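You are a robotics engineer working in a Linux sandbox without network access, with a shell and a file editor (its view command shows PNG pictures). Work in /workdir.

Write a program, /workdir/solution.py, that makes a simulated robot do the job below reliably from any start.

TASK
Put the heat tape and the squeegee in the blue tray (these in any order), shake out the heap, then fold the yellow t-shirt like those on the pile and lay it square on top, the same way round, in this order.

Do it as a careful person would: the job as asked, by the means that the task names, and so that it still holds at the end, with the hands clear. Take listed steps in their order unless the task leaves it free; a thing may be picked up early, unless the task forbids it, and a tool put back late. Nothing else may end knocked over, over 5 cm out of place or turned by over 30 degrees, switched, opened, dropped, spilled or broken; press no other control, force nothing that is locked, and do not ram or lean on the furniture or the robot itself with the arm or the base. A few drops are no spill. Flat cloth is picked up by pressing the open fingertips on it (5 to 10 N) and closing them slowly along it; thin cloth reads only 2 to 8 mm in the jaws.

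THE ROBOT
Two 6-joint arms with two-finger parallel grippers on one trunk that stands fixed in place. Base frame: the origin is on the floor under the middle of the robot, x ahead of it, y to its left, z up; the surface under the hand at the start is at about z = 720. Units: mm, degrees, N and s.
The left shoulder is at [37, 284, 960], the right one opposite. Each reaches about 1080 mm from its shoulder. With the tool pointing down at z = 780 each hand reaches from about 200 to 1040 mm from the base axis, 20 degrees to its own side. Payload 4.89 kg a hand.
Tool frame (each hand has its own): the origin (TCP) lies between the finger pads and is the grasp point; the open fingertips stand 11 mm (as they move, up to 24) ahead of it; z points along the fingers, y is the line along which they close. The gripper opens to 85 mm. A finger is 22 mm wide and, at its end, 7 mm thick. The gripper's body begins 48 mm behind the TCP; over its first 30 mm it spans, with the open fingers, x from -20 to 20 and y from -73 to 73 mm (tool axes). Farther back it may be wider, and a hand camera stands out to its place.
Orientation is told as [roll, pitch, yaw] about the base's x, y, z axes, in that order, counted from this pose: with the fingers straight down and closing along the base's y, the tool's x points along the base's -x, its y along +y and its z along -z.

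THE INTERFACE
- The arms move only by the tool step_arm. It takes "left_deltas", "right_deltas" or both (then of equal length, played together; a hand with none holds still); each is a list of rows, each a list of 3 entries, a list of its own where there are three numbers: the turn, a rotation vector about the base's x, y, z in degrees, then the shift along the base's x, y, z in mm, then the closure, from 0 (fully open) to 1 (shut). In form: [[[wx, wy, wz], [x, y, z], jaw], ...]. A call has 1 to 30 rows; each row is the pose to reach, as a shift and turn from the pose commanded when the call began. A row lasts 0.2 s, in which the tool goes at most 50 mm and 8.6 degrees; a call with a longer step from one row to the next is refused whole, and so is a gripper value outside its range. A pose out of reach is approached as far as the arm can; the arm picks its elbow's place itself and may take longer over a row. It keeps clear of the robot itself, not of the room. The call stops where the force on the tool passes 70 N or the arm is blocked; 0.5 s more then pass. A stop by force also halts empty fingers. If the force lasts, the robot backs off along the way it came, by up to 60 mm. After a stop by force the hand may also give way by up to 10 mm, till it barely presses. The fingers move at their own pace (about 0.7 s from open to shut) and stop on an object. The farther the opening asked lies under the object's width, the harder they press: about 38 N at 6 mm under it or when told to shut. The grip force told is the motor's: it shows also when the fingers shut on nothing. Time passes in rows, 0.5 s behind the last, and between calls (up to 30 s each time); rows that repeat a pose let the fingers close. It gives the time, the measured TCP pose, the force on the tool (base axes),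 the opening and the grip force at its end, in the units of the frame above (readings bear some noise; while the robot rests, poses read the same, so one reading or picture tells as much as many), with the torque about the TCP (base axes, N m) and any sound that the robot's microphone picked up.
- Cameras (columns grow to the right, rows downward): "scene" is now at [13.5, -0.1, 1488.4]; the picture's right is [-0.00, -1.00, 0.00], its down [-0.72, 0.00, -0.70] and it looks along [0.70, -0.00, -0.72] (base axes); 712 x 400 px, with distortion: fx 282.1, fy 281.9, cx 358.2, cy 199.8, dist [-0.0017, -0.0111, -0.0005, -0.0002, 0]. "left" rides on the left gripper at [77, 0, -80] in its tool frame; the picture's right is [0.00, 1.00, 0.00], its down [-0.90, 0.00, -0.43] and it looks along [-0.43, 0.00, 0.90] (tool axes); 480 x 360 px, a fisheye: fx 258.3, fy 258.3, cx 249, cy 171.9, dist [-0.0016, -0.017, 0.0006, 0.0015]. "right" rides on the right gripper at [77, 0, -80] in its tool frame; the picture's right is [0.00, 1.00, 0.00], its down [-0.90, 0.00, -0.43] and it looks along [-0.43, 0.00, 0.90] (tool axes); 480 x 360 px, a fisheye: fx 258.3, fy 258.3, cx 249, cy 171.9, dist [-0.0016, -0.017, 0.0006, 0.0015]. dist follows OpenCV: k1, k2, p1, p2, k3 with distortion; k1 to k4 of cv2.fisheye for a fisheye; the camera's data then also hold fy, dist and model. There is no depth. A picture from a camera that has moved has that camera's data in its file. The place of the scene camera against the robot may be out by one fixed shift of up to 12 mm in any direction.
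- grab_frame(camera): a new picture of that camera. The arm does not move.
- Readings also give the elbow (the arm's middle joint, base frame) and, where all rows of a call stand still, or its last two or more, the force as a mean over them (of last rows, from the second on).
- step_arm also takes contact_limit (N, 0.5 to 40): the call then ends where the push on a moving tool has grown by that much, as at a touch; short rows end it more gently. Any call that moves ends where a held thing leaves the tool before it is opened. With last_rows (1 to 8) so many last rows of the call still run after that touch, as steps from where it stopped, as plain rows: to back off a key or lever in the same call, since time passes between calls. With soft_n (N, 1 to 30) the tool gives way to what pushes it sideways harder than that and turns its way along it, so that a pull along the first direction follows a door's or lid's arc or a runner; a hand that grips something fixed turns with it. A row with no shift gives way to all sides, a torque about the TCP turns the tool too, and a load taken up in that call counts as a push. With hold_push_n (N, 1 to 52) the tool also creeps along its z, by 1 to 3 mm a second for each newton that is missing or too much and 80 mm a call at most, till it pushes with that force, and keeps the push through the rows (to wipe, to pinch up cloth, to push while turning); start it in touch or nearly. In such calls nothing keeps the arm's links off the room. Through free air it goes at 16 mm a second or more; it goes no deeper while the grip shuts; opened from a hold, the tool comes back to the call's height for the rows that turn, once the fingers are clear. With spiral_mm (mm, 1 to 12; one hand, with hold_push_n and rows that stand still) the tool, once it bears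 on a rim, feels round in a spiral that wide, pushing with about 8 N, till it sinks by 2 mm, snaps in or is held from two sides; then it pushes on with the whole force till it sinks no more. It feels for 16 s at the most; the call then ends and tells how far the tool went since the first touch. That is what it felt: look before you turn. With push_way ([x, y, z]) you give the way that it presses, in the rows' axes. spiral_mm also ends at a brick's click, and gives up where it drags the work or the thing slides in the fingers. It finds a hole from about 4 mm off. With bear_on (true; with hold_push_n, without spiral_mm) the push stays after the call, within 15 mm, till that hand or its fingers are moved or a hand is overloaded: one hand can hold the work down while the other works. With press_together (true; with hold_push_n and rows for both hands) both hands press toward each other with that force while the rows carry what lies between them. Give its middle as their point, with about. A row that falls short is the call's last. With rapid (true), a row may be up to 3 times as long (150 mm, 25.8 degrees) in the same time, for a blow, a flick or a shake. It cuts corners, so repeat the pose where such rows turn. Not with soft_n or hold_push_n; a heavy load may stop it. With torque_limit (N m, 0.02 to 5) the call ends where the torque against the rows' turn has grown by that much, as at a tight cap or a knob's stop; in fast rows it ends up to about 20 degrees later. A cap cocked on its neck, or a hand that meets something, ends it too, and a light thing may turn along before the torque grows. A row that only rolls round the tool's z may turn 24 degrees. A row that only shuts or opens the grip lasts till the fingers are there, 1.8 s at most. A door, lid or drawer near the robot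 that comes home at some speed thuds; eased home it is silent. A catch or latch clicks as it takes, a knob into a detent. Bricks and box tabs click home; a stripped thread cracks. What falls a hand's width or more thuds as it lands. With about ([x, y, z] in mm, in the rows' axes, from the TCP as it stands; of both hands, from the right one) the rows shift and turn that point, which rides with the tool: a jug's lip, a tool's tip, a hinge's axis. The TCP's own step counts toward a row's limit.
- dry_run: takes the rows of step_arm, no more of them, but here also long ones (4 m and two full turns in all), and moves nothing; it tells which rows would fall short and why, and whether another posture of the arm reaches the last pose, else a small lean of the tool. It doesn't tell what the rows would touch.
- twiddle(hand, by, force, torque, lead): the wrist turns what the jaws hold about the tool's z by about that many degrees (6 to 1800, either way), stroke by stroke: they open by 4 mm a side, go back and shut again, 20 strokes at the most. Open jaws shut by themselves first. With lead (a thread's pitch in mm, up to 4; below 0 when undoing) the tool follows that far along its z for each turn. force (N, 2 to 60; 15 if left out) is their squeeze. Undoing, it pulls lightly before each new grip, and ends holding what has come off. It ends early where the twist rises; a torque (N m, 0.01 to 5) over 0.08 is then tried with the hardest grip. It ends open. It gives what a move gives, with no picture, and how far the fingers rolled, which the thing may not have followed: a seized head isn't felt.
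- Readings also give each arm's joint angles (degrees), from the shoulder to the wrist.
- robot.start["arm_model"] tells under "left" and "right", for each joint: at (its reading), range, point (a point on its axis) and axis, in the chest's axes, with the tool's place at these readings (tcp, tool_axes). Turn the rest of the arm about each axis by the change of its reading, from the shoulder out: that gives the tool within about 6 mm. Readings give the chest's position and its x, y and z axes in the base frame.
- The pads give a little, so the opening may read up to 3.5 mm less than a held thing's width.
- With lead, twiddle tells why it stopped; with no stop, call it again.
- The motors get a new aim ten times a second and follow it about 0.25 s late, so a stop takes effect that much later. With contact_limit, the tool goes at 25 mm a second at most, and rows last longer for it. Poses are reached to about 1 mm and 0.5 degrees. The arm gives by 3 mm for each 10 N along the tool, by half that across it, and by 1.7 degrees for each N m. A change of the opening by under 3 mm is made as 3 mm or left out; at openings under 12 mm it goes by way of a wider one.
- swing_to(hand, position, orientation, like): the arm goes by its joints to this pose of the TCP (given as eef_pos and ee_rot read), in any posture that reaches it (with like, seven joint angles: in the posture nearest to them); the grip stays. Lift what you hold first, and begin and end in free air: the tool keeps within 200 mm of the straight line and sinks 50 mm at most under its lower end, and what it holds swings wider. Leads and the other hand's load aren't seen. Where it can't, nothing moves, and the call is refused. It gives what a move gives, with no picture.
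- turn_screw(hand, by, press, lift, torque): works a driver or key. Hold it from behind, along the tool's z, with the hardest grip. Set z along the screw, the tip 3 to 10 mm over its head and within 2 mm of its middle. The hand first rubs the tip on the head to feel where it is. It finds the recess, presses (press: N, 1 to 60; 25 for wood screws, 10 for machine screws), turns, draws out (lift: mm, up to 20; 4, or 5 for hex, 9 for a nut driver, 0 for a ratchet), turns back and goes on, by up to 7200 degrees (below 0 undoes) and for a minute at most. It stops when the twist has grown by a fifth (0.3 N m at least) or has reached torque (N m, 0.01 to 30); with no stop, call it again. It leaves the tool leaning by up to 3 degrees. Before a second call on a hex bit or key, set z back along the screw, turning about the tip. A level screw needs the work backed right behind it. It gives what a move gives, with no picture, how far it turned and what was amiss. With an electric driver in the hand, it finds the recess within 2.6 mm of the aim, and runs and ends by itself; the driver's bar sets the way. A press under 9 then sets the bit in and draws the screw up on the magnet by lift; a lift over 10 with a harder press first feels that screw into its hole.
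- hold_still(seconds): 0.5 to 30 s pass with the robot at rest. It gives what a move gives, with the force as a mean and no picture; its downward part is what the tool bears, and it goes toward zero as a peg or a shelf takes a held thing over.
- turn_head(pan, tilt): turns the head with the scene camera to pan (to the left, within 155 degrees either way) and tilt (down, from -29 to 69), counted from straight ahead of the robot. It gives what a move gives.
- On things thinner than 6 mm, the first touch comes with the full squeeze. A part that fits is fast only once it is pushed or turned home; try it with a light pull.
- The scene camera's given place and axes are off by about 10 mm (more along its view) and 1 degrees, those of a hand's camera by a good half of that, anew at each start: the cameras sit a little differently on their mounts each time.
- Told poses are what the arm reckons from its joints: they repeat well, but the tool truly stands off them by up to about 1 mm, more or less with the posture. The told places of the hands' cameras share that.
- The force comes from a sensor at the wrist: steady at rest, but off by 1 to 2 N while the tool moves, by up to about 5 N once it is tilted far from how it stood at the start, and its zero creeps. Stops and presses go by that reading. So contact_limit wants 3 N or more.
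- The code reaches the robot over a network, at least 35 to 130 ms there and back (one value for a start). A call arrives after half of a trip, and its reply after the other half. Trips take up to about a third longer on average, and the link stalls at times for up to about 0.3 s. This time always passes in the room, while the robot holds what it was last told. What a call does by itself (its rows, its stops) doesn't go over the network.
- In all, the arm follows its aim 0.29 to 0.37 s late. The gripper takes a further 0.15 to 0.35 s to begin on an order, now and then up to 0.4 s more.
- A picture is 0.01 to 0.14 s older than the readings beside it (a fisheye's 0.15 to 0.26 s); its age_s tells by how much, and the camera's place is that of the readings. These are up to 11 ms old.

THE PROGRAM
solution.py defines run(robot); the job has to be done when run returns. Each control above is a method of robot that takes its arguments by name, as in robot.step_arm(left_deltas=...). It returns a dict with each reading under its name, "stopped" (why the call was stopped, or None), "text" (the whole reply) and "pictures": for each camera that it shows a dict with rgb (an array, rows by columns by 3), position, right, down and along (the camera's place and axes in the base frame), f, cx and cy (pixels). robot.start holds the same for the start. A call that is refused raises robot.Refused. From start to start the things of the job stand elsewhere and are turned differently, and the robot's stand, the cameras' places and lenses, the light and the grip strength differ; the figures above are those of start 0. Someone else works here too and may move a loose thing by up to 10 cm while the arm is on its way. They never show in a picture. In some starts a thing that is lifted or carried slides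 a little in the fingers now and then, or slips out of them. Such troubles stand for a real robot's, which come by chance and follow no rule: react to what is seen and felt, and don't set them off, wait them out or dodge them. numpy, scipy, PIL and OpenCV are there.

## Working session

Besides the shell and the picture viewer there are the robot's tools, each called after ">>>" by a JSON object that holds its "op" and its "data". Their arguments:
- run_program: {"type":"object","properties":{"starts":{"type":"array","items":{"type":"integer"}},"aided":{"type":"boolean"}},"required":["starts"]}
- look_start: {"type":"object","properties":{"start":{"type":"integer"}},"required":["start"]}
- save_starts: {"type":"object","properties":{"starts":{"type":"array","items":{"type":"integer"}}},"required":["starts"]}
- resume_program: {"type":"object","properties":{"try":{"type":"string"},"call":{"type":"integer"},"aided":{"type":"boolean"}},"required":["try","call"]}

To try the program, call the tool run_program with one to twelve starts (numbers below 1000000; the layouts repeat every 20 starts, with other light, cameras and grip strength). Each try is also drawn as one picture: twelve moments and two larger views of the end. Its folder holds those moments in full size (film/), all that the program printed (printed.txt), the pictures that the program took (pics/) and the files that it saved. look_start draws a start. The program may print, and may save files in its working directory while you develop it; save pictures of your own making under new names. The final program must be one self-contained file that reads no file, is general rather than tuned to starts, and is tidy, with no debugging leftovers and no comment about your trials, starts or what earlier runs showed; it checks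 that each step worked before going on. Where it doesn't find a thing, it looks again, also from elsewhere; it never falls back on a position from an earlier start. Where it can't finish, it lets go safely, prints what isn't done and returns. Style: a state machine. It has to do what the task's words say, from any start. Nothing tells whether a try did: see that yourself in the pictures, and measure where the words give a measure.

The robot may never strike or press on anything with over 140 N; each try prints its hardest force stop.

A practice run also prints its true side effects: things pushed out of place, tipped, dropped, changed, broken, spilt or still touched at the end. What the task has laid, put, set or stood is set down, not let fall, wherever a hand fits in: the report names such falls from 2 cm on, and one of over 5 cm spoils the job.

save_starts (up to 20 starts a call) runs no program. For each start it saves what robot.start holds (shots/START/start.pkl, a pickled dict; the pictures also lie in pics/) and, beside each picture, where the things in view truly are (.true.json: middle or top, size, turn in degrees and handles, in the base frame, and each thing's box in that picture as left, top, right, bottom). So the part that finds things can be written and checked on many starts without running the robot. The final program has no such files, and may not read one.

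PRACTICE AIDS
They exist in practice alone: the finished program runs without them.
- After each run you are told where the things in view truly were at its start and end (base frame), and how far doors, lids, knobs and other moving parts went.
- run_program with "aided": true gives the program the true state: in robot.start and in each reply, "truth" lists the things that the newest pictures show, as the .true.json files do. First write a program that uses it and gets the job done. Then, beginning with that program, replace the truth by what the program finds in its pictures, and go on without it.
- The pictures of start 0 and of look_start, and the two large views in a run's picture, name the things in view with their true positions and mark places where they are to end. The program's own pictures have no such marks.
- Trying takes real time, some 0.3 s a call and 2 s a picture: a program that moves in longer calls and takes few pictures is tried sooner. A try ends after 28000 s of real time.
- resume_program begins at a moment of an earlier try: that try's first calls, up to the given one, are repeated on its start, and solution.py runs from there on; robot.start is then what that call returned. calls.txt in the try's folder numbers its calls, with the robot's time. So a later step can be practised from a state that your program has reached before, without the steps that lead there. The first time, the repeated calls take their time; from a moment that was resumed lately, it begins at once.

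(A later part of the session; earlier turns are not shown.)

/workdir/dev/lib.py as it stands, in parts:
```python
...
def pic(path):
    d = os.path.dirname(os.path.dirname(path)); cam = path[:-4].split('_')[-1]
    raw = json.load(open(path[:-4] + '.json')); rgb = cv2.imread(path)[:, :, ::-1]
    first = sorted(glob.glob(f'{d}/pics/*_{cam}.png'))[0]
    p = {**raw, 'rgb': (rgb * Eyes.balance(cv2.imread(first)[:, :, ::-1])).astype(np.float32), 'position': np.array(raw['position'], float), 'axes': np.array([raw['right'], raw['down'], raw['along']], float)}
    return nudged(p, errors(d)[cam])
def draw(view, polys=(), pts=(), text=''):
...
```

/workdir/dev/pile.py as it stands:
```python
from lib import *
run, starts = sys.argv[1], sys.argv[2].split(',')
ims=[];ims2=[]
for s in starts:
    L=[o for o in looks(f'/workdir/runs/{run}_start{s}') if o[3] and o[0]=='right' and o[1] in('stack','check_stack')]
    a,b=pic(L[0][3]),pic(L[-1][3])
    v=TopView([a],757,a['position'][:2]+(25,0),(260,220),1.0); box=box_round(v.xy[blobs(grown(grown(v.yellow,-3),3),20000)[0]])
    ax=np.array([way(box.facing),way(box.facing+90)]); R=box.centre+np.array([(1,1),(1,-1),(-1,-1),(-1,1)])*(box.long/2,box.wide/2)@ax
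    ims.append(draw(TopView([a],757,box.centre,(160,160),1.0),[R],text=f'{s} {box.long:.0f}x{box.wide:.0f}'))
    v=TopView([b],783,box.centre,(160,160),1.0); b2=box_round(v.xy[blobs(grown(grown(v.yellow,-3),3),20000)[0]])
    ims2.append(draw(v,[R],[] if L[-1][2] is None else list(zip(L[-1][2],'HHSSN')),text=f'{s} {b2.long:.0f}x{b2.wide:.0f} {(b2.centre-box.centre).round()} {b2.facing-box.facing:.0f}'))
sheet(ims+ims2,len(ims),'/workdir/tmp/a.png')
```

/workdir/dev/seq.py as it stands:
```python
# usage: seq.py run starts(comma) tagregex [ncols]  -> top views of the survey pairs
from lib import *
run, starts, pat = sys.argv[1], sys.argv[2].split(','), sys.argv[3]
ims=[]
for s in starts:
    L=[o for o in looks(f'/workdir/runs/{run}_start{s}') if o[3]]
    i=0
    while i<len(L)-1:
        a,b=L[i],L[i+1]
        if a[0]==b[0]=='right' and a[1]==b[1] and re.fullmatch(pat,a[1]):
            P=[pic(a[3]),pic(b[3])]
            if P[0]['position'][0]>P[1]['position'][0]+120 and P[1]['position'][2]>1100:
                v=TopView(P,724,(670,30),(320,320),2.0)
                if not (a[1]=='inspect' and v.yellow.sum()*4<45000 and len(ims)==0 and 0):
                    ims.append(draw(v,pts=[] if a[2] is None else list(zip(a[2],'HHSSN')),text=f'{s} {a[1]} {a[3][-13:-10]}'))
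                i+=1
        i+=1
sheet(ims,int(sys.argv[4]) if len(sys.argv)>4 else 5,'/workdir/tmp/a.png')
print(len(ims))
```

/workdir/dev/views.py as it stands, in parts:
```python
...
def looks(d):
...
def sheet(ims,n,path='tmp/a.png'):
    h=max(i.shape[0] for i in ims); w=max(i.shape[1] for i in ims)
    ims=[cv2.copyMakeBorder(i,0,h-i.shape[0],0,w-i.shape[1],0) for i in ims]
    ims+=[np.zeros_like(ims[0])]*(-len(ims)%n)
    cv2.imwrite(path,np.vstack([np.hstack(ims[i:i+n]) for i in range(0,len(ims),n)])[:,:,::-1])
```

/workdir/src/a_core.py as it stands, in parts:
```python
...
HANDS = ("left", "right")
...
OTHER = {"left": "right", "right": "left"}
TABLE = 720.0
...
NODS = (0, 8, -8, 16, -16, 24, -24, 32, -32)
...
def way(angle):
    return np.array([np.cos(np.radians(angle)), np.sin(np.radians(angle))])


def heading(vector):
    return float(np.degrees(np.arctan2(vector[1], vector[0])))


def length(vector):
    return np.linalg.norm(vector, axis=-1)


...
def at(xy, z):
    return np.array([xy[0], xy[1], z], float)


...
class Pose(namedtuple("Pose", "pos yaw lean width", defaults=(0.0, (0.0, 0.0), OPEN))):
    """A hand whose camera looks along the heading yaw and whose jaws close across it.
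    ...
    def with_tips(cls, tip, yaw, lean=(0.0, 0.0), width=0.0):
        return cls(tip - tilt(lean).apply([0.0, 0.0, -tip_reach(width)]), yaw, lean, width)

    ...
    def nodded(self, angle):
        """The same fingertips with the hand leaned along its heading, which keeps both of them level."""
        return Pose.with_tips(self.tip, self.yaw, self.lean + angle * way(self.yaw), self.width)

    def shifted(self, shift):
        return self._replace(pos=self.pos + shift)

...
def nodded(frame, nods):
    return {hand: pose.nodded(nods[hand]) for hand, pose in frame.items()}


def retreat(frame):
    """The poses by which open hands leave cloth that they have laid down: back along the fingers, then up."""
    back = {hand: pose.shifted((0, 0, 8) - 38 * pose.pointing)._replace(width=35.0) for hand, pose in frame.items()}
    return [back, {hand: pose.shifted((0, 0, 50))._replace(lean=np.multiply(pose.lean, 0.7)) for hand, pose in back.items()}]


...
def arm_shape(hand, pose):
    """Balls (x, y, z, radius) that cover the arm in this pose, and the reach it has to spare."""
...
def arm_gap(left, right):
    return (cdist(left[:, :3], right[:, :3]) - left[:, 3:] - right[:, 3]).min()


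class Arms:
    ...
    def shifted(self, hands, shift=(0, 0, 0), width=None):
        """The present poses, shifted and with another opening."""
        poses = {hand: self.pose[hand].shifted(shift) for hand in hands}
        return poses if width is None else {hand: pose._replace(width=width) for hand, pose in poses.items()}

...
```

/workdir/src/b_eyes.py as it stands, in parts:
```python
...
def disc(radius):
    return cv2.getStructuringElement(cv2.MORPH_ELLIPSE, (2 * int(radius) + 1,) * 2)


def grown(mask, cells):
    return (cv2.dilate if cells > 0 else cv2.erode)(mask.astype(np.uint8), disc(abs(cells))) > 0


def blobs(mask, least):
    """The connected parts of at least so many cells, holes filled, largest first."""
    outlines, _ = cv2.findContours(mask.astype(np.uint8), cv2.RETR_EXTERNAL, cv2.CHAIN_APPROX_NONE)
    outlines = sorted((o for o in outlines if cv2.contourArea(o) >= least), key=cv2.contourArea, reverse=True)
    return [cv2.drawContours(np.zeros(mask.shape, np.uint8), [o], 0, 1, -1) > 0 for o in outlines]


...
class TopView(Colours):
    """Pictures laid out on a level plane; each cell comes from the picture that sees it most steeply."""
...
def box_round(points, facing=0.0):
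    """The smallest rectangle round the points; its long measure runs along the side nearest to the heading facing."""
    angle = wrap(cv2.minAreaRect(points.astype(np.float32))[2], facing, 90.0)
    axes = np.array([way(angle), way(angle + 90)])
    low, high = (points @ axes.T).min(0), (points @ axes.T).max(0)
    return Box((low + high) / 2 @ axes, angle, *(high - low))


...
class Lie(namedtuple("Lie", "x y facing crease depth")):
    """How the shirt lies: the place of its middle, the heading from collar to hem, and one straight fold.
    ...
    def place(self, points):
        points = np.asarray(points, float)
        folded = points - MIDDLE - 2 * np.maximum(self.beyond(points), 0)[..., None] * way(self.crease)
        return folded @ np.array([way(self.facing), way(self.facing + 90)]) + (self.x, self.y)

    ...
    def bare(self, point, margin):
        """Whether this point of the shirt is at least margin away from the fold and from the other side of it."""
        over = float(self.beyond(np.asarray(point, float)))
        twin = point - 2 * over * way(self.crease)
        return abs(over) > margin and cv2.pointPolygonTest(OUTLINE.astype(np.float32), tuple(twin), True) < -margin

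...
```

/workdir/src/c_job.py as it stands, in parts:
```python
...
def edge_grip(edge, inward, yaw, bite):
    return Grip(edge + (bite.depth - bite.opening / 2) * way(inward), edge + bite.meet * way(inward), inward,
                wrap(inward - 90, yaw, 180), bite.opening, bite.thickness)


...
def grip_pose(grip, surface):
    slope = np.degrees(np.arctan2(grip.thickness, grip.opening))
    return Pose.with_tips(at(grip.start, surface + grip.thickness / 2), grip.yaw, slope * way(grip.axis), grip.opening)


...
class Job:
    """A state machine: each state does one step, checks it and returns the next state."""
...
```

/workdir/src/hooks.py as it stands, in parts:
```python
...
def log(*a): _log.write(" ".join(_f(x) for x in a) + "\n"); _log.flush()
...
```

View /workdir/tmp/a.png

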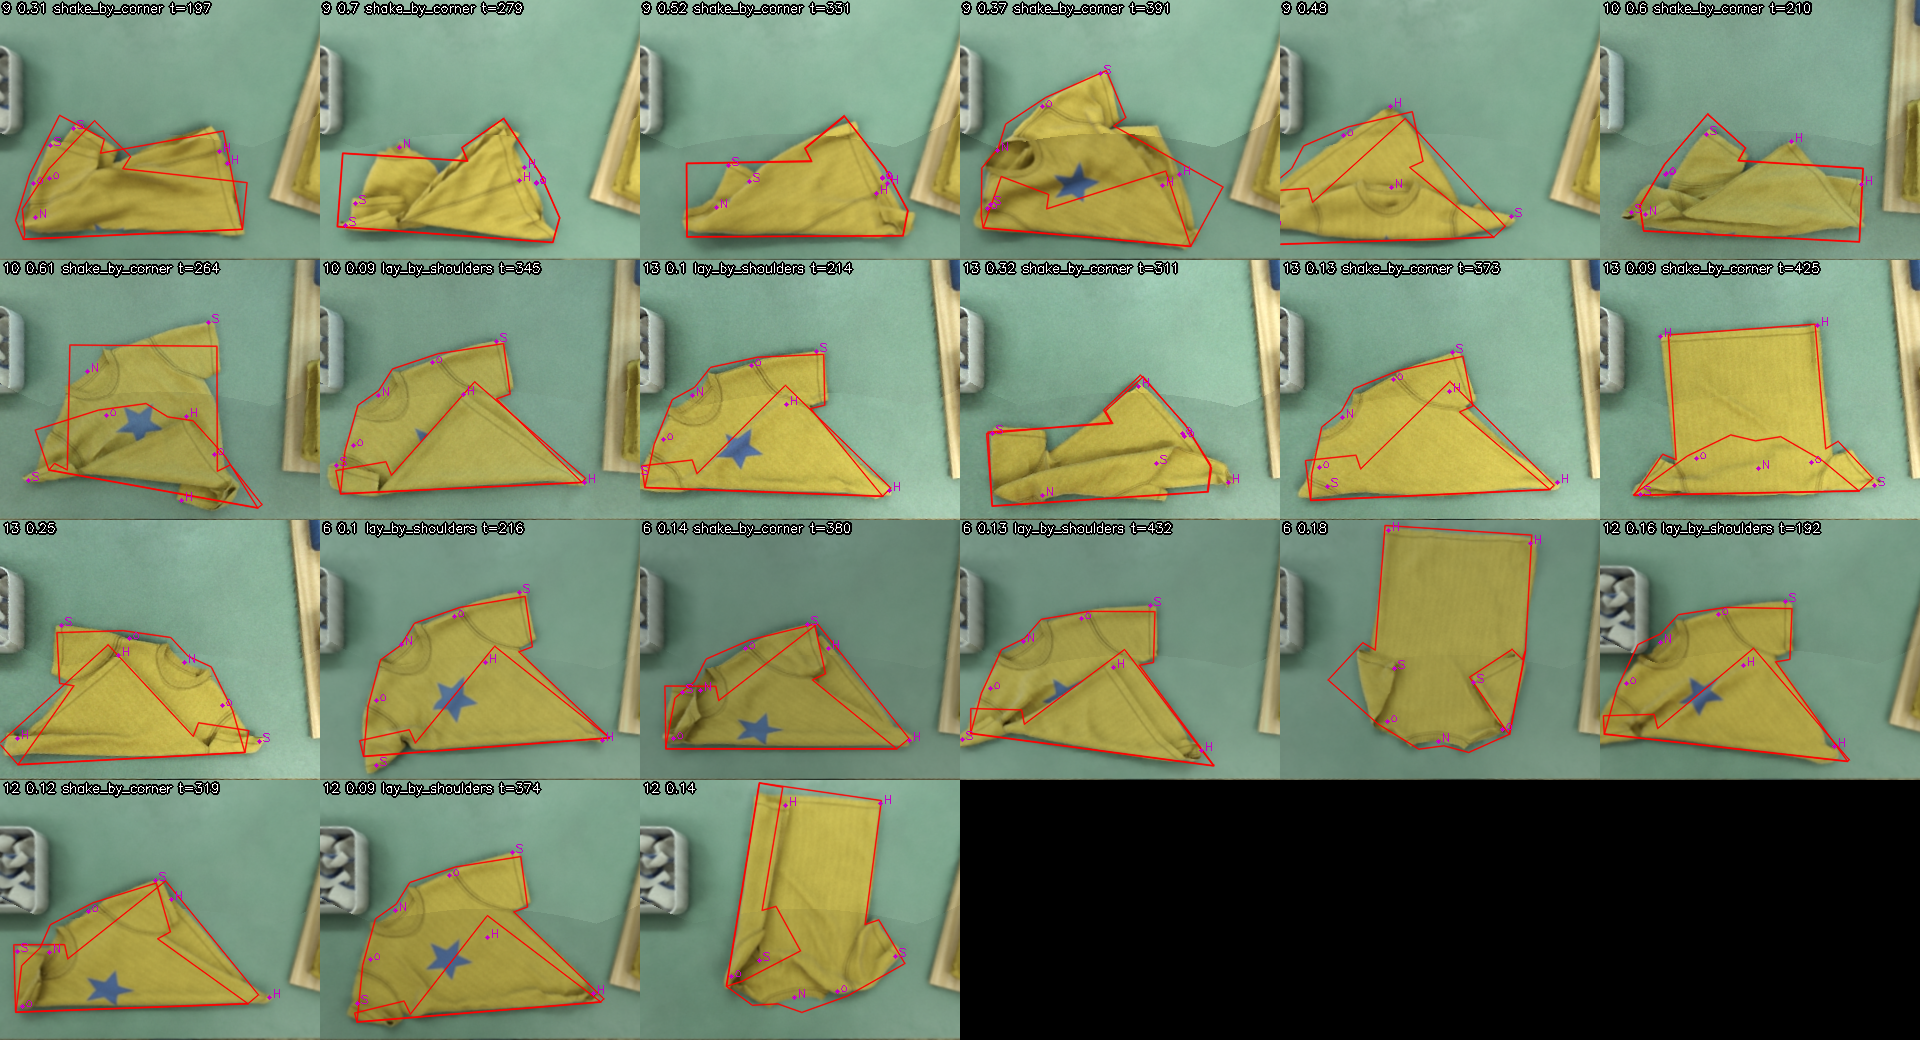

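```bash
cd /workdir/dev && python3 pile.py 014 2,5,10 && cp ../tmp/a.png ../tmp/b.png && python3 seq.py 014 2,5,10 'fold_side|fold_half' 9 && python3 - <<'EOF'
import cv2, numpy as np
a=cv2.imread('/workdir/tmp/a.png'); b=cv2.imread('/workdir/tmp/b.png')
W=max(a.shape[1],b.shape[1]); 
a=cv2.resize(a,None,fx=1900/a.shape[1],fy=1900/a.shape[1]); b=cv2.resize(b,None,fx=1.4,fy=1.4)
o=np.zeros((a.shape[0]+b.shape[0],1900,3),np.uint8); o[:a.shape[0],:a.shape[1]]=a; o[a.shape[0]:,:b.shape[1]]=b
cv2.imwrite('/workdir/tmp/a.png',o)
EOF
cd ..; for s in 0 12; do grep -n -B6 "no room" runs/014_start$s/log.txt | cut -c1-220 | tail -8; done; for s in 2 5 10; do grep -E "truth|pile" runs/014_start$s/log.txt | tail -8 | cut -c1-260; done
```

```text
9
429-#295 t=515.1 dt=1.8 rows=5 real=2 r[535, 34, 1096] F[0.3, 0.7, 0.1] w84.7 
430-#296 look right fold_side
431-   truth [[837, 85, 730], [848, -103, 722], [556, -83, 721], [518, 93, 760]] [436, 63, 722] open 0.70 top 760.0
432-== fold_side t=515
433-   grips ((right [833.5, -94.3] 86.8 -3.2) (left [570.2, -123.9] 86.8 -3.2))
434-   dry left hand would fall short: row 19, 20, 21, 22 (row 19: the arm would meet the other arm; short by 12.0 mm and
435:   SETBACK the arms have no room for the next move
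--
409-#292 t=490.2 dt=1.8 rows=5 real=3 r[535, 27, 1095] F[-0.1, 0.4, 0.0] w85.3 
410-#293 look right fold_side
411-   truth [[837, 68, 732], [842, -122, 729], [536, -152, 738], [527, 120, 729]] [453, 49, 722] open 0.71 top 764.0
412-== fold_side t=490
413-   grips ((right [826.1, -113.7] 82.7 -7.3) (left [546.7, -154.5] 82.7 -7.3))
414-   dry left hand would fall short: row 20 (row 20: the arm would meet the other arm; short by 37.0 mm and 3.0 degrees
415:   SETBACK the arms have no room for the next move
   truth [[829, 78, 731], [817, 23, 736], [522, 104, 744], [525, 96, 732]] [407, 61, 722] open 0.51 top 750.0
   truth [[829, 78, 731], [817, 23, 736], [522, 104, 744], [525, 96, 732]] [407, 61, 722] open 0.51 top 750.0
   truth [[401, 96, 723], [414, 25, 724], [527, 105, 739], [534, 95, 731]] [416, 61, 722] open 0.27 top 757.0
   truth [[401, 96, 723], [414, 25, 724], [527, 105, 739], [534, 95, 731]] [416, 61, 722] open 0.27 top 757.0
   truth [[401, 96, 723], [414, 25, 724], [527, 105, 739], [534, 95, 731]] [416, 61, 722] open 0.27 top 757.0
   pile ([565.2, -340.3] 1.2 226.0 183.0) ([520.5, -340.3]) (((570.0 -341.0 760.0) -89.0) ((568.0 -338.0 739.0) -92.0))
   truth [[661, -297, 777], [662, -412, 780], [545, -293, 780], [546, -307, 790]] [663, -330, 775] open 0.28 top 803.0
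   pile ([562.8, -345.6] 1.2 221.4 200.4) ([520.0, -335.9]) (((570.0 -341.0 760.0) -89.0) ((568.0 -338.0 739.0) -92.0))
   truth [[857, 83, 742], [840, 23, 739], [549, 28, 749], [528, -14, 735]] [426, 44, 722] open 0.50 top 758.0
   truth [[857, 83, 742], [840, 23, 739], [549, 28, 749], [528, -14, 735]] [426, 44, 722] open 0.50 top 758.0
   truth [[414, 74, 723], [439, 6, 726], [555, 28, 747], [536, -13, 734]] [434, 46, 722] open 0.26 top 758.0
   truth [[414, 74, 723], [439, 6, 726], [555, 28, 747], [536, -13, 734]] [434, 46, 722] open 0.26 top 758.0
   truth [[414, 74, 723], [439, 6, 726], [555, 28, 747], [536, -13, 734]] [434, 46, 722] open 0.26 top 758.0
   pile ([562.5, -346.9] -1.5 226.7 183.3) ([516.6, -344.0]) (((566.0 -348.0 760.0) -92.0) ((564.0 -347.0 739.0) -95.0))
   truth [[662, -304, 781], [647, -409, 776], [557, -372, 777], [555, -400, 795]] [661, -337, 776] open 0.27 top 811.0
   pile ([562.0, -355.1] 0.0 223.0 199.0) ([520.7, -342.2]) (((566.0 -348.0 760.0) -92.0) ((564.0 -347.0 739.0) -95.0))
   truth [[853, 96, 736], [848, 43, 734], [559, 27, 745], [541, 140, 744]] [436, 71, 722] open 0.50 top 752.0
   truth [[853, 96, 736], [848, 43, 734], [559, 27, 745], [541, 140, 744]] [436, 71, 722] open 0.50 top 752.0
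   truth [[444, 105, 725], [446, 52, 726], [562, 30, 736], [543, 141, 739]] [442, 75, 722] open 0.26 top 760.0
   truth [[444, 105, 725], [446, 52, 726], [562, 30, 736], [543, 141, 739]] [442, 75, 722] open 0.26 top 760.0
   truth [[444, 105, 725], [446, 52, 726], [562, 30, 736], [543, 141, 739]] [442, 75, 722] open 0.26 top 760.0
   pile ([588.5, -330.9] -3.0 225.8 182.2) ([543.0, -328.5]) (((592.0 -333.0 760.0) -93.0) ((591.0 -332.0 739.0) -95.0))
   truth [[675, -302, 777], [668, -369, 775], [582, -378, 780], [596, -270, 779]] [699, -335, 772] open 0.28 top 803.0
   pile ([592.0, -330.0] -0.7 228.4 187.3) ([556.8, -332.0]) (((592.0 -333.0 760.0) -93.0) ((591.0 -332.0 739.0) -95.0))
```

View /workdir/tmp/a.png

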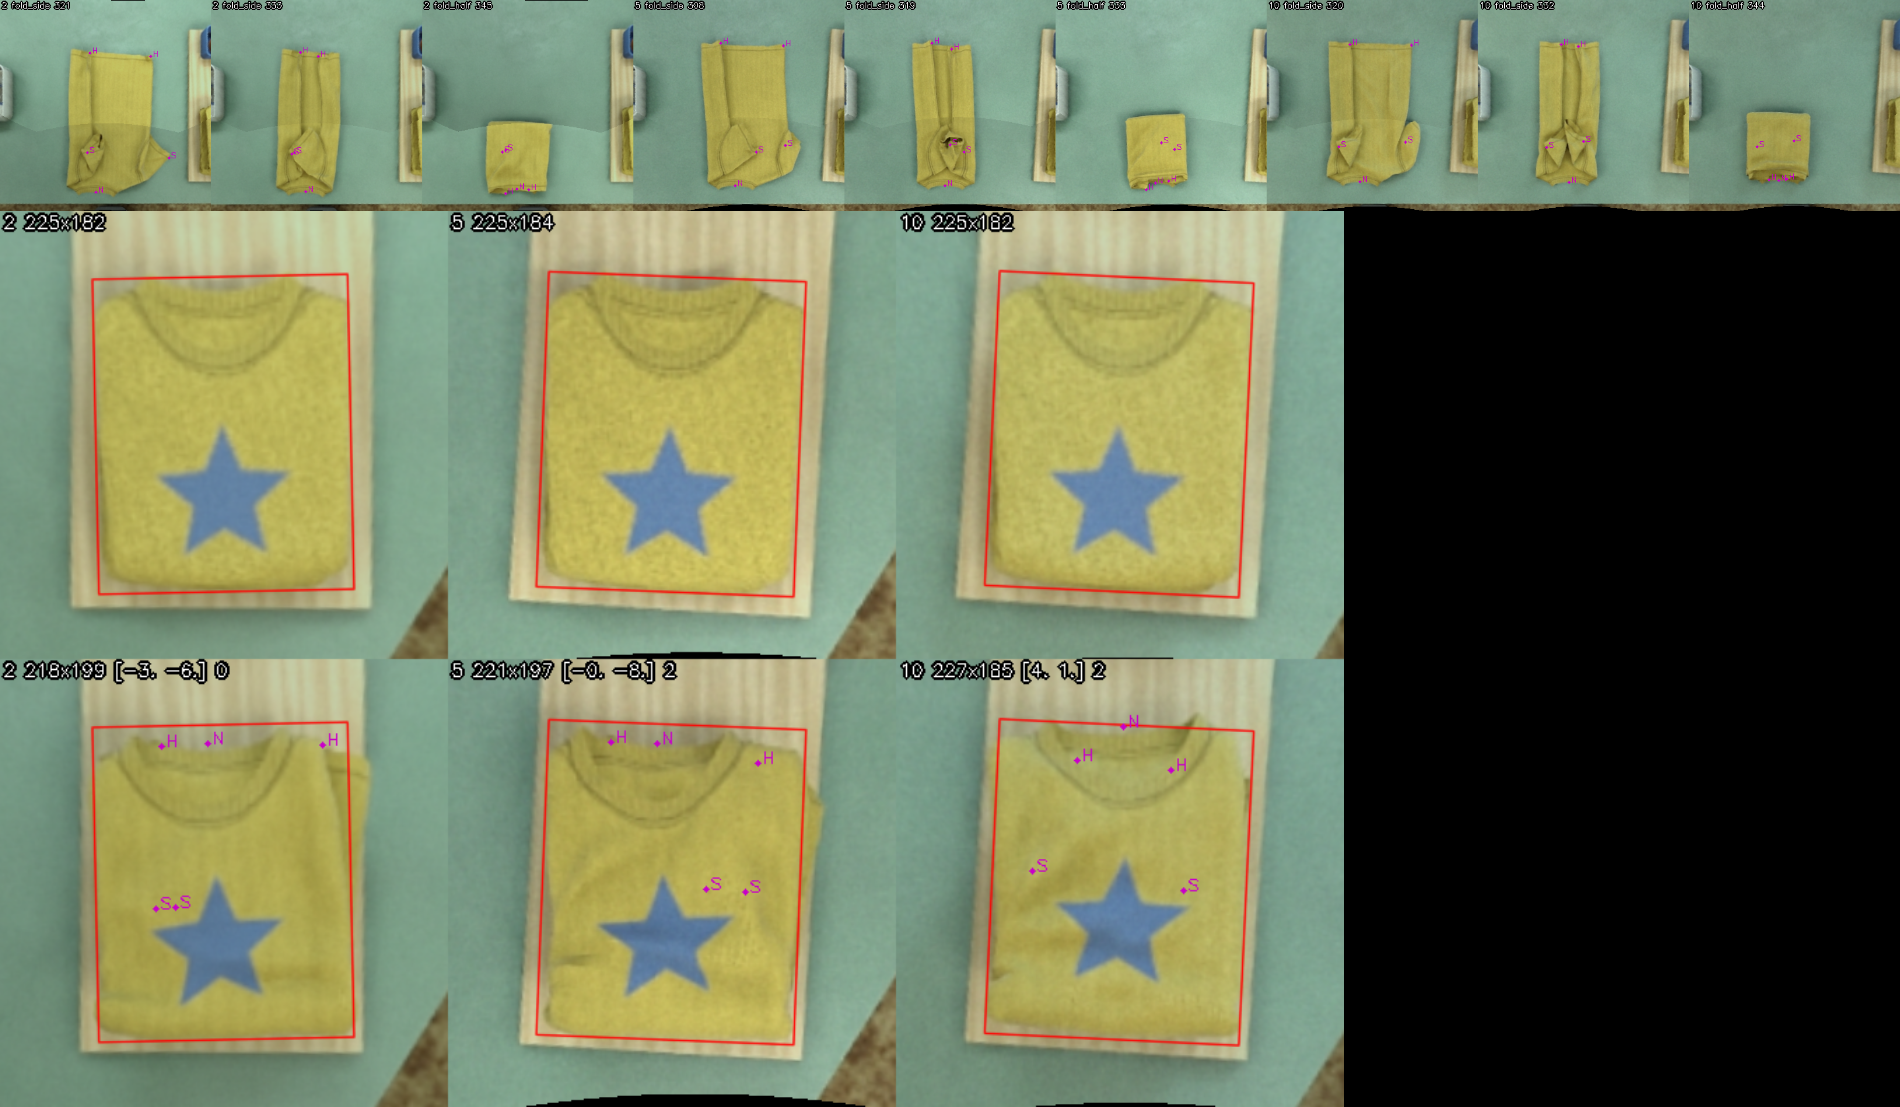

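```bash
cd /workdir && grep -n -E "found|SETBACK" runs/014_start1/log.txt | cut -c1-200 | sed -n 1,14p; grep -n -B3 "in the way" runs/014_start1/log.txt | head -8 | cut -c1-200; grep -n -E "found squeegee|SETBACK" runs/014_start0/log.txt | cut -c1-200 | head;  grep -n -B3 "in the way" runs/014_start0/log.txt | head -8 | cut -c1-200; cd dev; python3 - <<'EOF'
from lib import *
ims=[]
for s in (0,1):
    d=f'/workdir/runs/014_start{s}'; L=looks(d); lines=open(d+'/log.txt').read().split('\n'); k=-1; n=0
    for l in lines:
        if re.match(r'#\d+ look',l): k+=1
        if 'found squeegee' in l and n<4:
            n+=1; v=[float(x) for x in re.findall(r'-?\d+\.?\d*',l)]
            ims.append(draw(TopView([pic(L[k][3])],745,v[:2],(130,130),0.6),text=f'{s} {v[:3]}'))
sheet(ims,4,'/workdir/tmp/a.png')
EOF
```

```text
46:   found tray ([874.2, -350.9] 86.2 169.3 85.6) (((873.0 -351.0 744.0) -94.0))
56:   found heat tape ([779.1, -285.2] 45.0 57.3 56.2) (((777.0 -285.0 739.0) -94.0))
73:   found tray ([874.6, -350.9] 86.3 169.3 85.6) (((873.0 -351.0 744.0) -94.0))
89:   found heat tape ([877.5, -318.2] 153.4 58.8 57.0) (((874.0 -319.0 743.0) -94.0))
99:   found squeegee ([770.7, -394.7] 86.3 64.5 12.1) (((770.0 -395.0 740.0) -94.0))
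103:   SETBACK the squeegee is not between the fingers
125:   found tray ([874.3, -350.9] 86.3 169.2 85.5) (((873.0 -351.0 744.0) -94.0))
141:   found heat tape ([877.5, -318.0] 0.0 59.5 56.0) (((874.0 -319.0 743.0) -94.0))
151:   found squeegee ([739.0, -312.7] 86.3 64.7 12.4) (((739.0 -312.0 740.0) -94.0))
154:   SETBACK something is in the way of the fingers at the squeegee
176:   found tray ([874.3, -351.0] 86.3 169.1 85.5) (((873.0 -351.0 744.0) -94.0))
192:   found heat tape ([877.3, -318.3] 153.4 58.6 56.8) (((874.0 -319.0 743.0) -94.0))
202:   found squeegee ([739.7, -312.3] 86.2 64.2 12.2) (((739.0 -312.0 740.0) -94.0))
205:   SETBACK something is in the way of the fingers at the squeegee
151-   found squeegee ([739.0, -312.7] 86.3 64.7 12.4) (((739.0 -312.0 740.0) -94.0))
152-#99 t=126.8 dt=3.4 rows=13 real=4 r[739, -313, 791] F[-0.5, -0.4, 0.6] w56.1 
153-#100 t=127.9 dt=1.1 rows=11 real=4 r[739, -312, 790] F[-0.2, -0.3, 0.1] w56.1 stopped in row 2 (right hand): the force on the tool changed by as much as was asked; the commanded pose now lies on t
154:   SETBACK something is in the way of the fingers at the squeegee
--
202-   found squeegee ([739.7, -312.3] 86.2 64.2 12.2) (((739.0 -312.0 740.0) -94.0))
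203-#133 t=166.8 dt=3.5 rows=13 real=4 r[740, -312, 791] F[-0.2, -0.4, 0.4] w56.1 
204-#134 t=167.8 dt=1.0 rows=11 real=2 r[740, -312, 789] F[0.1, 0.1, 0.3] w56.1 stopped in row 3 (right hand): the force on the tool changed by as much as was asked; the commanded pose now lies on the
93:   found squeegee ([734.6, -438.2] 78.0 65.3 12.5) (((734.0 -438.0 740.0) -102.0))
97:   SETBACK the squeegee is not between the fingers
139:   found squeegee ([728.1, -347.5] 77.5 65.1 12.6) (((729.0 -347.0 740.0) -102.0))
142:   SETBACK something is in the way of the fingers at the squeegee
184:   found squeegee ([728.3, -347.5] 77.7 65.3 12.6) (((729.0 -347.0 740.0) -102.0))
221:   found squeegee ([835.9, -447.9] 77.8 67.6 13.6) (((835.0 -447.0 744.0) -102.0))
435:   SETBACK the arms have no room for the next move
139-   found squeegee ([728.1, -347.5] 77.5 65.1 12.6) (((729.0 -347.0 740.0) -102.0))
140-#91 t=119.4 dt=3.3 rows=12 real=5 r[728, -347, 790] F[0.0, 0.1, 0.3] w56.4 
141-#92 t=121.2 dt=1.8 rows=11 real=4 r[728, -347, 772] F[1.0, -0.1, -0.4] w56.4 stopped in row 6 (right hand): the force on the tool changed by as much as was asked; the commanded pose now lies on th
142:   SETBACK something is in the way of the fingers at the squeegee
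```

View /workdir/tmp/a.png

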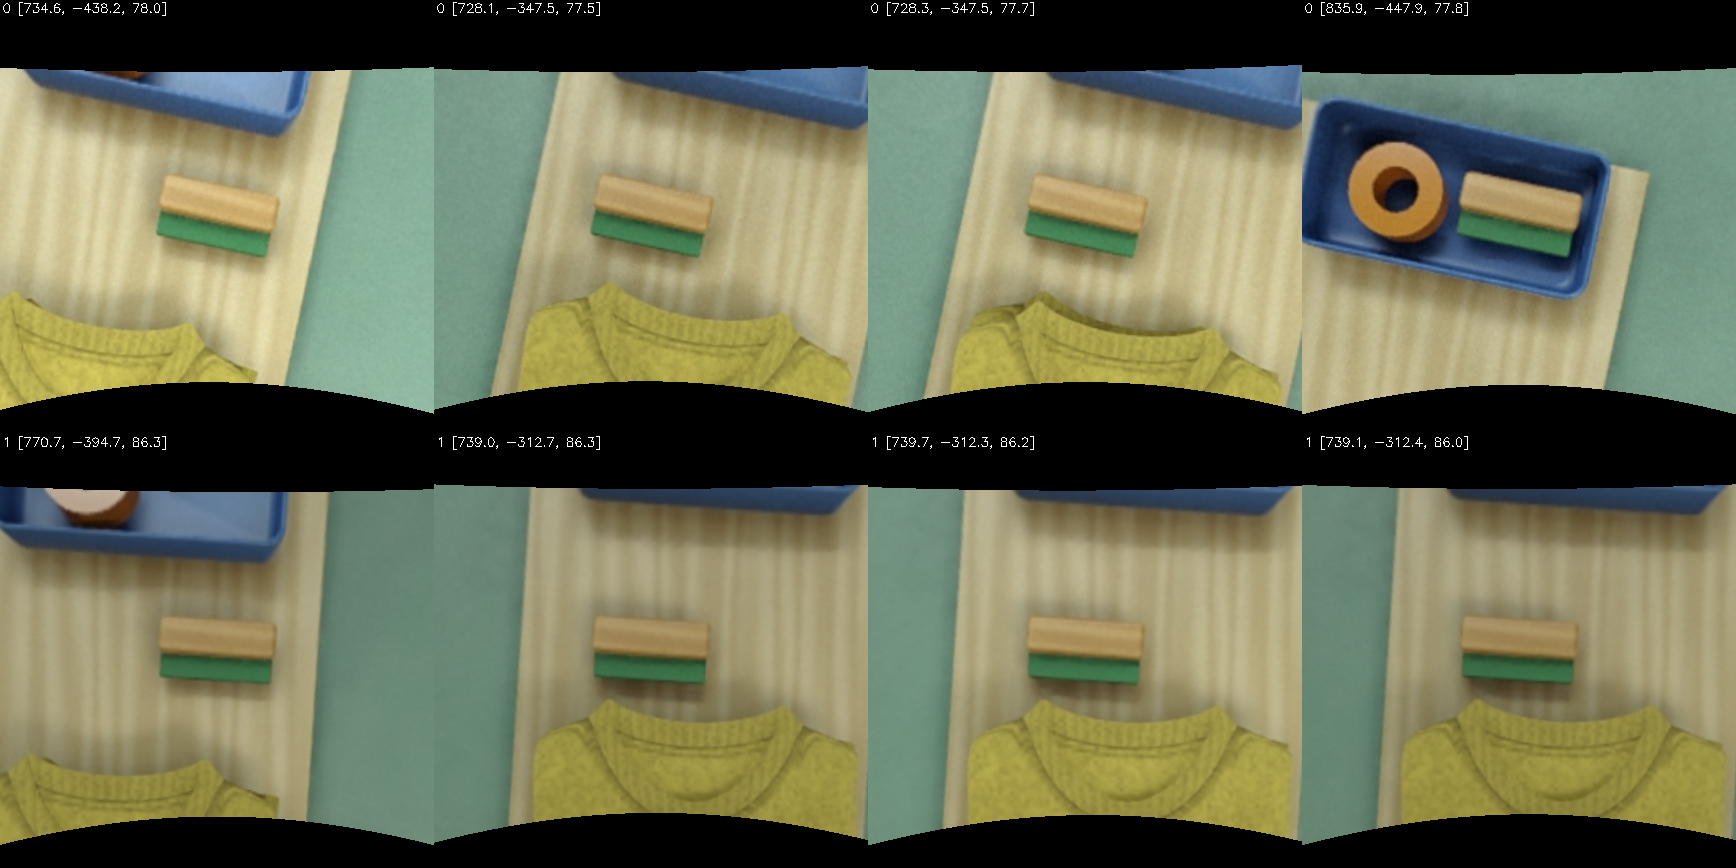

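```bash
cd /workdir/dev && grep -h "nods fold_side" ../runs/014_start*/log.txt | head -12; grep -h "  map" ../runs/014_start*/log.txt | tr '\n' ';'; echo; cat > side_gap.py <<'EOF'
from lib import *
def arc_for(mid, near, skew, side, hem_in, style, swap=False):
    f=way(skew); l=way(skew+90); c=np.array([near+45,mid])
    P=lambda d,u: c+d*f+side*u*l
    own='left' if side>0 else 'right'
    if swap: own=OTHER[own]
    G_={own:(442-hem_in,147),OTHER[own]:(130,236)}
    fr=[]
    for part in np.linspace(0,1,9):
        F={}
        for hand,(d,u) in G_.items():
            a=P(d,u-25); b=P(d,170-u+25); ch=at(b-a,17); back=way(heading(a-b))
            if style=='old': tip=at(a,720+0.38*length(ch)*np.sin(np.pi*part))+ch*(1-np.cos(np.pi*part))/2; lean=35*part
            else:
                tip=at(a,720+0.33*length(ch)*np.sin(np.pi*part))+ch*part
                lean=35*part
                if style=='early' and hand!=own: lean=35*min(1,3*part)
                if style=='late' and hand==own: lean=35*part**3
                if style=='both': lean=35*part**3 if hand==own else 35*min(1,3*part)
            F[hand]=Pose.with_tips(tip,skew,lean*back,34. if part==0 else 0.)
        fr.append(F)
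    return [{h:p.shifted((0,0,UP)) for h,p in fr[0].items()}]+fr+retreat(fr[-1])
def best(frames):
    def options(hand):
        for nod in NODS:
            balls,spare=zip(*(arm_shape(hand,f[hand].nodded(nod)) for f in frames))
            if min(spare)>8: yield nod,balls
    R=[]
    for (a,A),(b,B) in product(*map(list,map(options,HANDS))):
        g=list(map(arm_gap,A,B)); R.append((round(min(g)),-a*a-b*b,a,b,int(np.argmin(g))))
    m=max(R); ok=[r for r in R if r[0]>=20]
    k=max(ok,key=lambda r:r[1]) if ok else m
    return f'{m[0]:4d}({k[2]:3d},{k[3]:3d} @{m[4]:2d})'
if __name__=='__main__':
  for UP,hem_in,style,swap in ((75,20,'old',0),(40,20,'old',0),(40,20,'lin',0),(40,20,'both',0),(40,70,'lin',0),(40,20,'lin',1)):
    print(UP,hem_in,style,swap)
    for side in (1,-1):
        print('  side',side,' '.join(best(arc_for(mid,370,skew,side,hem_in,style,swap)) for mid in (30,55,85) for skew in (-6,0,6)))
EOF
python3 side_gap.py
```

```text
   nods fold_side {'left': 8, 'right': 8}
   nods fold_side {'left': 24, 'right': 24}
   nods fold_side {'left': 8, 'right': 16}
   nods fold_side {'left': 8, 'right': 16}
   nods fold_side {'left': 8, 'right': 8}
   nods fold_side {'left': 16, 'right': 24}
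   map 64.0 358.0;   map 70.0 366.0;   map 56.0 364.0;   map 50.0 358.0;   map 56.0 352.0;   map 42.0 366.0;   map 54.0 366.0;   map 38.0 366.0;   map 44.0 368.0;   map 28.0 368.0;   map 96.0 356.0;
75 20 old 0
  side 1   59(  8, 16 @ 5)   69(  8,  8 @ 4)   90(  8,  0 @ 4)   58(  8, 16 @ 5)   70(  8,  8 @ 4)   89(  0,  0 @ 4)   58(  0, 16 @ 0)   71(  0,  8 @ 4)   88(  0,  0 @ 4)
  side -1   92(  0, 16 @ 3)   69(  0, 16 @ 3)   60( 16, 24 @ 4)   92(  0, 16 @ 3)   64( 16, 24 @ 5)   58( 16, 24 @ 3)   70(  8, 24 @ 4)   34( 24, 32 @ 5)   32( 32, 32 @ 5)
40 20 old 0
  side 1   59(  8,  8 @ 5)   69(  8,  0 @ 4)   90(  8,  0 @ 4)   58(  8, 16 @ 5)   70(  8,  8 @ 4)   89(  0,  0 @ 4)   58(  0, 16 @ 5)   71(  0,  0 @ 4)   88(  0,  0 @ 4)
  side -1   92(  0, 16 @ 3)   69(  0, 16 @ 3)   60( 16, 24 @ 4)   92(  0, 16 @ 3)   64( 16, 24 @ 5)   58( 16, 24 @ 3)   70(  8, 24 @ 4)   34( 24, 32 @ 5)   32( 32, 32 @ 5)
40 20 lin 0
  side 1   62(  8,  8 @ 4)   82(  8,  0 @ 4)  103(  8,  0 @ 5)   64(  8, 16 @ 4)   82(  8,  8 @ 4)  101(  0,  0 @ 5)   67(  0, 16 @ 4)   83(  0,  0 @ 4)  100(  0,  0 @ 5)
  side -1  106(  0, 16 @ 3)   82(  0, 16 @ 3)   62( 16, 24 @ 5)  107(  0, 16 @ 3)   67( 16, 24 @ 5)   63( 16, 24 @ 5)   72(  8, 24 @ 4)   35( 32, 32 @ 4)   32( 32, 32 @ 5)
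40 20 both 0
  side 1   92(  8,  8 @ 0)  110(  8,  0 @ 0)  128(  8,  0 @ 0)   96(  8, 16 @ 0)  115(  8,  8 @ 0)  133(  0,  0 @ 0)   94(  0, 16 @ 0)  117(  0,  0 @ 0)  137(  0,  0 @ 0)
  side -1  116(  0, 16 @ 3)  109(  0, 16 @ 0)   71( 16, 24 @ 3)  118(  0, 16 @ 3)   76( 16, 24 @ 3)   72( 16, 24 @ 3)   81(  8, 24 @ 2)   42( 24, 32 @ 2)   40( 24, 32 @ 2)
40 70 lin 0
  side 1   88(  0,  8 @ 4)   97(  0,  0 @ 5)  109(  0,  0 @ 4)   90(  0,  8 @ 4)   95(  0,  8 @ 5)  108(  0,  0 @ 4)   90( -8,  8 @ 0)   94(  0,  8 @ 5)  107(  0,  0 @ 4)
  side -1  105(  8,  8 @ 4)  101(  8,  8 @ 5)   85(  8,  8 @ 4)  107(  8,  8 @ 4)   62( 16, 16 @ 5)   58( 16, 16 @ 5)   69( 16, 16 @ 4)   64( 16, 16 @ 4)   19( 32, 24 @ 5)
40 20 lin 1
  side 1   87(  0, 16 @11)   68(  8, 16 @ 7)   53( 16, 24 @ 7)   85(  0, 16 @10)   66(  8, 24 @ 7)   50( 16, 24 @10)   83(  8, 24 @11)   53( 16, 32 @11)   47( 24, 32 @ 7)
  side -1   56(  8, 16 @ 6)   71(  8,  8 @ 6)   88(  0,  0 @ 6)   59(  8, 16 @ 6)   71(  8,  8 @ 6)   87(  0,  0 @ 6)   59(  0, 16 @ 6)   71(  0,  8 @ 6)   87(  0,  0 @ 6)
```

```bash
cd /workdir/dev && sed -n 405,434p ../runs/014_start0/log.txt | cut -c1-200 | grep -v "^#" ; cat > t.py <<'EOF'
from lib import *
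import side_gap as S
S.UP=75
for mid,near,skew in ((40,370,-3),(64,380,-3),(64,390,-3),(64,400,-3)):
  print(S.best(S.arc_for(mid,near,skew,-1,20,'old')), S.best(S.arc_for(mid,near,skew,-1,20,'lin',1)), S.best(S.arc_for(mid,near,skew,1,20,'lin',0)))
EOF
python3 t.py; grep -c "dry" ../runs/014_start0/log.txt
```

```text
   truth [[627, 201, 768], [623, -94, 765], [591, -114, 1061], [566, 238, 1061]] [599, 66, 1147] open 0.13 top 1167.0
== inspect t=490
   truth [[844, 214, 723], [848, -103, 722], [556, -83, 721], [532, 215, 722]] [436, 63, 722] open 0.89 top 745.0
   truth [[844, 214, 723], [848, -103, 722], [556, -83, 721], [532, 215, 722]] [436, 63, 722] open 0.89 top 745.0
   fit flat 0.22 (616.4 61.8 358.1 0 400.0) area 136932
== fold_side t=494
   grips ((left [835.5, 206.2] -93.2 -3.2) (right [565.6, 249.8] -93.2 -3.2))
   truth [[837, 85, 730], [848, -103, 722], [556, -83, 721], [518, 93, 760]] [436, 63, 722] open 0.70 top 760.0
   truth [[837, 85, 730], [848, -103, 722], [556, -83, 721], [518, 93, 760]] [436, 63, 722] open 0.70 top 760.0
== fold_side t=515
   grips ((right [833.5, -94.3] 86.8 -3.2) (left [570.2, -123.9] 86.8 -3.2))
   dry left hand would fall short: row 19, 20, 21, 22 (row 19: the arm would meet the other arm; short by 12.0 mm and
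  80(  0, 16 @ 3)   64(  8,  8 @ 6)   72(  8,  8 @ 4)
  66( 16, 24 @ 5)   61(  8, 16 @ 6)   68(  8, 16 @ 4)
  66( 16, 24 @ 5)   57(  8, 16 @ 6)   63(  8, 16 @ 4)
  34( 24, 32 @ 5)   53(  8, 16 @ 6)   59(  8, 16 @ 0)
5
```

```bash
cd /workdir/dev && grep -n "dry" ../runs/014_start0/log.txt | cut -c1-150; cat > t.py <<'EOF'
from lib import *
import side_gap as S
B=Job.FLAP_BITE
for grips0 in ({'right':((833.5,-94.3),150),'left':((570.2,-123.9),190)},):
    grips={h:edge_grip(np.array(p)-8*way(86.8),86.8,0,B) for h,(p,u) in grips0.items()}
    targets={h:grips[h].meet+(2*(grips0[h][1]-85)-50)*way(86.8) for h in grips}
    back = way(heading(sum(grips[hand].meet - targets[hand] for hand in HANDS)))
    arc=[]
    for part in np.linspace(0, 1, 9)[1:]:
        arc.append({})
        for hand, grip in grips.items():
            chord = at(targets[hand] - grip.meet, 17)
            tip = at(grip.meet, TABLE + 0.38 * length(chord) * np.sin(np.pi * part)) + chord * (1 - np.cos(np.pi * part)) / 2
            arc[-1][hand] = Pose.with_tips(tip, grip.yaw, 35 * part * back)
    fr=[{h:grip_pose(g,720+z) for h,g in grips.items()} for z in (75,0)]+arc+retreat(arc[-1])
    for nl in (0,8,16,24,32):
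        print(nl,[ (nr,round(min(arm_gap(arm_shape('left',f['left'].nodded(nl))[0],arm_shape('right',f['right'].nodded(nr))[0]) for f in fr)), round(min(arm_shape('right',f['right'].nodded(nr))[1] for f in fr))) for nr in (8,16,24,32)])
EOF
python3 t.py
```

```text
309:   dry left hand would fall short: row 8, 9, 10, 11, 12, 13, 14 (row 8: the arm would meet the other arm; short by 12
310:   dry left hand would fall short: row 8, 9, 10, 11, 12, 13, 14 (row 8: the arm would meet the other arm; short by 25
342:   dry left hand would fall short: row 8, 9, 10, 11, 12, 13, 14 (row 8: the arm would meet the other arm; short by 7.
343:   dry left hand would fall short: row 8, 9, 10, 11, 12, 13, 14 (row 8: the arm would meet the other arm; short by 19
434:   dry left hand would fall short: row 19, 20, 21, 22 (row 19: the arm would meet the other arm; short by 12.0 mm and
0 [(8, 27, -41), (16, -5, -12), (24, -34, 15), (32, -59, 39)]
8 [(8, 60, -41), (16, 25, -12), (24, -9, 15), (32, -39, 39)]
16 [(8, 89, -41), (16, 51, -12), (24, 14, 15), (32, -20, 39)]
24 [(8, 98, -41), (16, 74, -12), (24, 35, 15), (32, -3, 39)]
32 [(8, 100, -41), (16, 94, -12), (24, 53, 15), (32, 14, 39)]
```

```bash
cd /workdir/dev && cat > necktest.py <<'EOF'
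from lib import *
def neck(view, lie):
    light = view.rgb[..., :2].sum(-1)
    dark = cv2.morphologyEx(light, cv2.MORPH_BLACKHAT, disc(2)) / (light + 20)
    arc = np.array([55 * way(angle) for angle in range(-55, 56, 5)])
    def darkness(shift):
        cells = ((lie.place(arc + shift) - view.xy[0, 0]) / view.cell).astype(np.float32)
        return np.percentile(cv2.remap(dark, cells[None, :, 1], cells[None, :, 0], cv2.INTER_LINEAR), 30)
    return max((darkness(s), s) for s in product(np.arange(-10, 25, 1.5), np.arange(-15, 16, 2)))
R=[]
for d in sorted(glob.glob('/workdir/runs/01[234]_start*')):
    if not os.path.exists(d+'/log.txt'): continue
    L=[o for o in looks(d)]; lines=open(d+'/log.txt').read().split('\n'); k=-1
    for i,l in enumerate(lines):
        if re.match(r'#\d+ look',l): k+=1
        if l.startswith('   fit f') and L[k][1]=='inspect' and L[k][3] and L[k-1][3]:
            v=[float(x) for x in re.findall(r'-?\d+\.?\d*',l)]; lie=Lie(*v[1:6])
            if v[0]>0.35 or not lie.bare(np.array([45.,0]),10): continue
            view=TopView([pic(L[k-1][3]),pic(L[k][3])],724)
            blue=(view.blue&(length(view.xy-lie.place((155,0)))<70)).sum()*4
            sc=neck(view,lie); R.append((round(float(sc[0]),4),np.round(sc[1]).tolist(),int(blue),d[-11:],l.split()[1]))
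for r in sorted(R): 
    if r[0]>0.008: print(*r)
print(len(R))
EOF
python3 necktest.py
```

```text
0.0082 [24.0, 9.0] 0 014_start10 flat
0.0083 [-7.0, -9.0] 0 014_start10 flat
0.0084 [-10.0, 11.0] 0 014_start10 flat
0.0087 [23.0, 9.0] 0 014_start10 flat
0.0088 [18.0, -5.0] 0 /014_start5 flat
0.0089 [24.0, 7.0] 0 012_start13 fold
0.009 [22.0, 11.0] 0 014_start13 fold
0.0091 [-6.0, 1.0] 0 /014_start2 flat
0.0106 [-10.0, 7.0] 0 /014_start2 flat
0.011 [-8.0, -1.0] 0 /014_start5 flat
0.0118 [-8.0, 13.0] 0 014_start13 flat
0.0118 [-2.0, 7.0] 0 /014_start0 fold
0.0121 [-8.0, 15.0] 0 /014_start2 flat
0.0126 [-10.0, -7.0] 0 /014_start5 flat
0.0127 [-10.0, 7.0] 0 /014_start0 flat
0.0134 [-10.0, 1.0] 0 /014_start5 fold
0.017 [-7.0, 1.0] 0 014_start12 flat
0.0195 [17.0, -5.0] 2508 012_start10 flat
0.0217 [-8.0, -13.0] 0 012_start10 flat
0.0369 [24.0, -13.0] 2436 /012_start3 fold
0.051 [24.0, 5.0] 2424 /012_start2 fold
0.0523 [17.0, -1.0] 2672 /014_start6 fold
0.0533 [24.0, -9.0] 2616 /012_start6 fold
0.0537 [18.0, -1.0] 180 014_start10 fold
0.0553 [18.0, -1.0] 0 /014_start0 fold
0.0554 [23.0, -7.0] 2592 /012_start7 fold
0.0561 [16.0, 7.0] 0 /014_start7 fold
0.0573 [23.0, -9.0] 1840 014_start12 fold
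0.0577 [20.0, -3.0] 2484 /012_start8 fold
0.0609 [24.0, -7.0] 2356 /012_start2 fold
0.0623 [11.0, 5.0] 336 /012_start0 fold
0.0625 [24.0, -11.0] 2288 /012_start1 fold
0.0627 [17.0, -3.0] 1668 /014_start0 fold
0.0632 [18.0, -7.0] 2264 014_start12 fold
0.0652 [18.0, -11.0] 2604 /014_start7 fold
0.0659 [24.0, -11.0] 2068 /014_start2 fold
0.0665 [23.0, -11.0] 2112 /014_start3 fold
0.0682 [10.0, -5.0] 268 /014_start2 fold
0.07 [14.0, -7.0] 2480 /014_start5 fold
0.0721 [17.0, -3.0] 600 /014_start6 fold
0.0744 [20.0, 11.0] 2272 /012_start6 fold
0.0748 [23.0, -3.0] 496 /014_start8 fold
0.0835 [16.0, -7.0] 100 /014_start8 fold
0.0839 [18.0, 5.0] 1308 /014_start5 fold
0.0977 [23.0, -11.0] 2392 012_start13 fold
0.0987 [24.0, -15.0] 2348 014_start13 fold
0.1022 [22.0, 1.0] 0 014_start13 fold
74
```

```bash
cd /workdir/dev && cat > folds.py <<'EOF'
from lib import *
run, starts = sys.argv[1], sys.argv[2].split(',')
pat=sys.argv[3] if len(sys.argv)>3 else 'fold_side|fold_half'; last=int(sys.argv[4]) if len(sys.argv)>4 else 3
ims=[]
for s in starts:
    L=[o for o in looks(f'/workdir/runs/{run}_start{s}') if o[3]]; i=0; mine=[]
    while i<len(L)-1:
        a,b=L[i],L[i+1]
        if a[0]==b[0]=='right' and a[1]==b[1] and re.fullmatch(pat,a[1]):
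            P=[pic(a[3]),pic(b[3])]
            if P[0]['position'][0]>P[1]['position'][0]+120 and P[1]['position'][2]>1100:
                y=P[1]['position'][1]+30
                v=TopView(P,728,(635,y),(255,170 if 'fold' in pat and 'insp' not in pat else 270),1.2 if 'insp' in pat else 0.9); ys=blobs(grown(grown(v.yellow,-2),2),5000); box=box_round(v.xy[ys[0]])
                ax=np.array([way(box.facing),way(box.facing+90)]); R=box.centre+np.array([(1,1),(1,-1),(-1,-1),(-1,1)])*(box.long/2,box.wide/2)@ax
                mine.append(draw(v,[R] if 'insp' not in pat else [],text=f'{s} {a[1]} {box.long:.0f}x{box.wide:.0f} {box.facing:.0f}')); i+=1
        i+=1
    ims+=mine[-last:]
sheet(ims,int(sys.argv[5]) if len(sys.argv)>5 else 5,'/workdir/tmp/a.png'); print(len(ims))
EOF
python3 folds.py 014 2,5,10 'fold_side|fold_half' 3 5
```

```text
9
```

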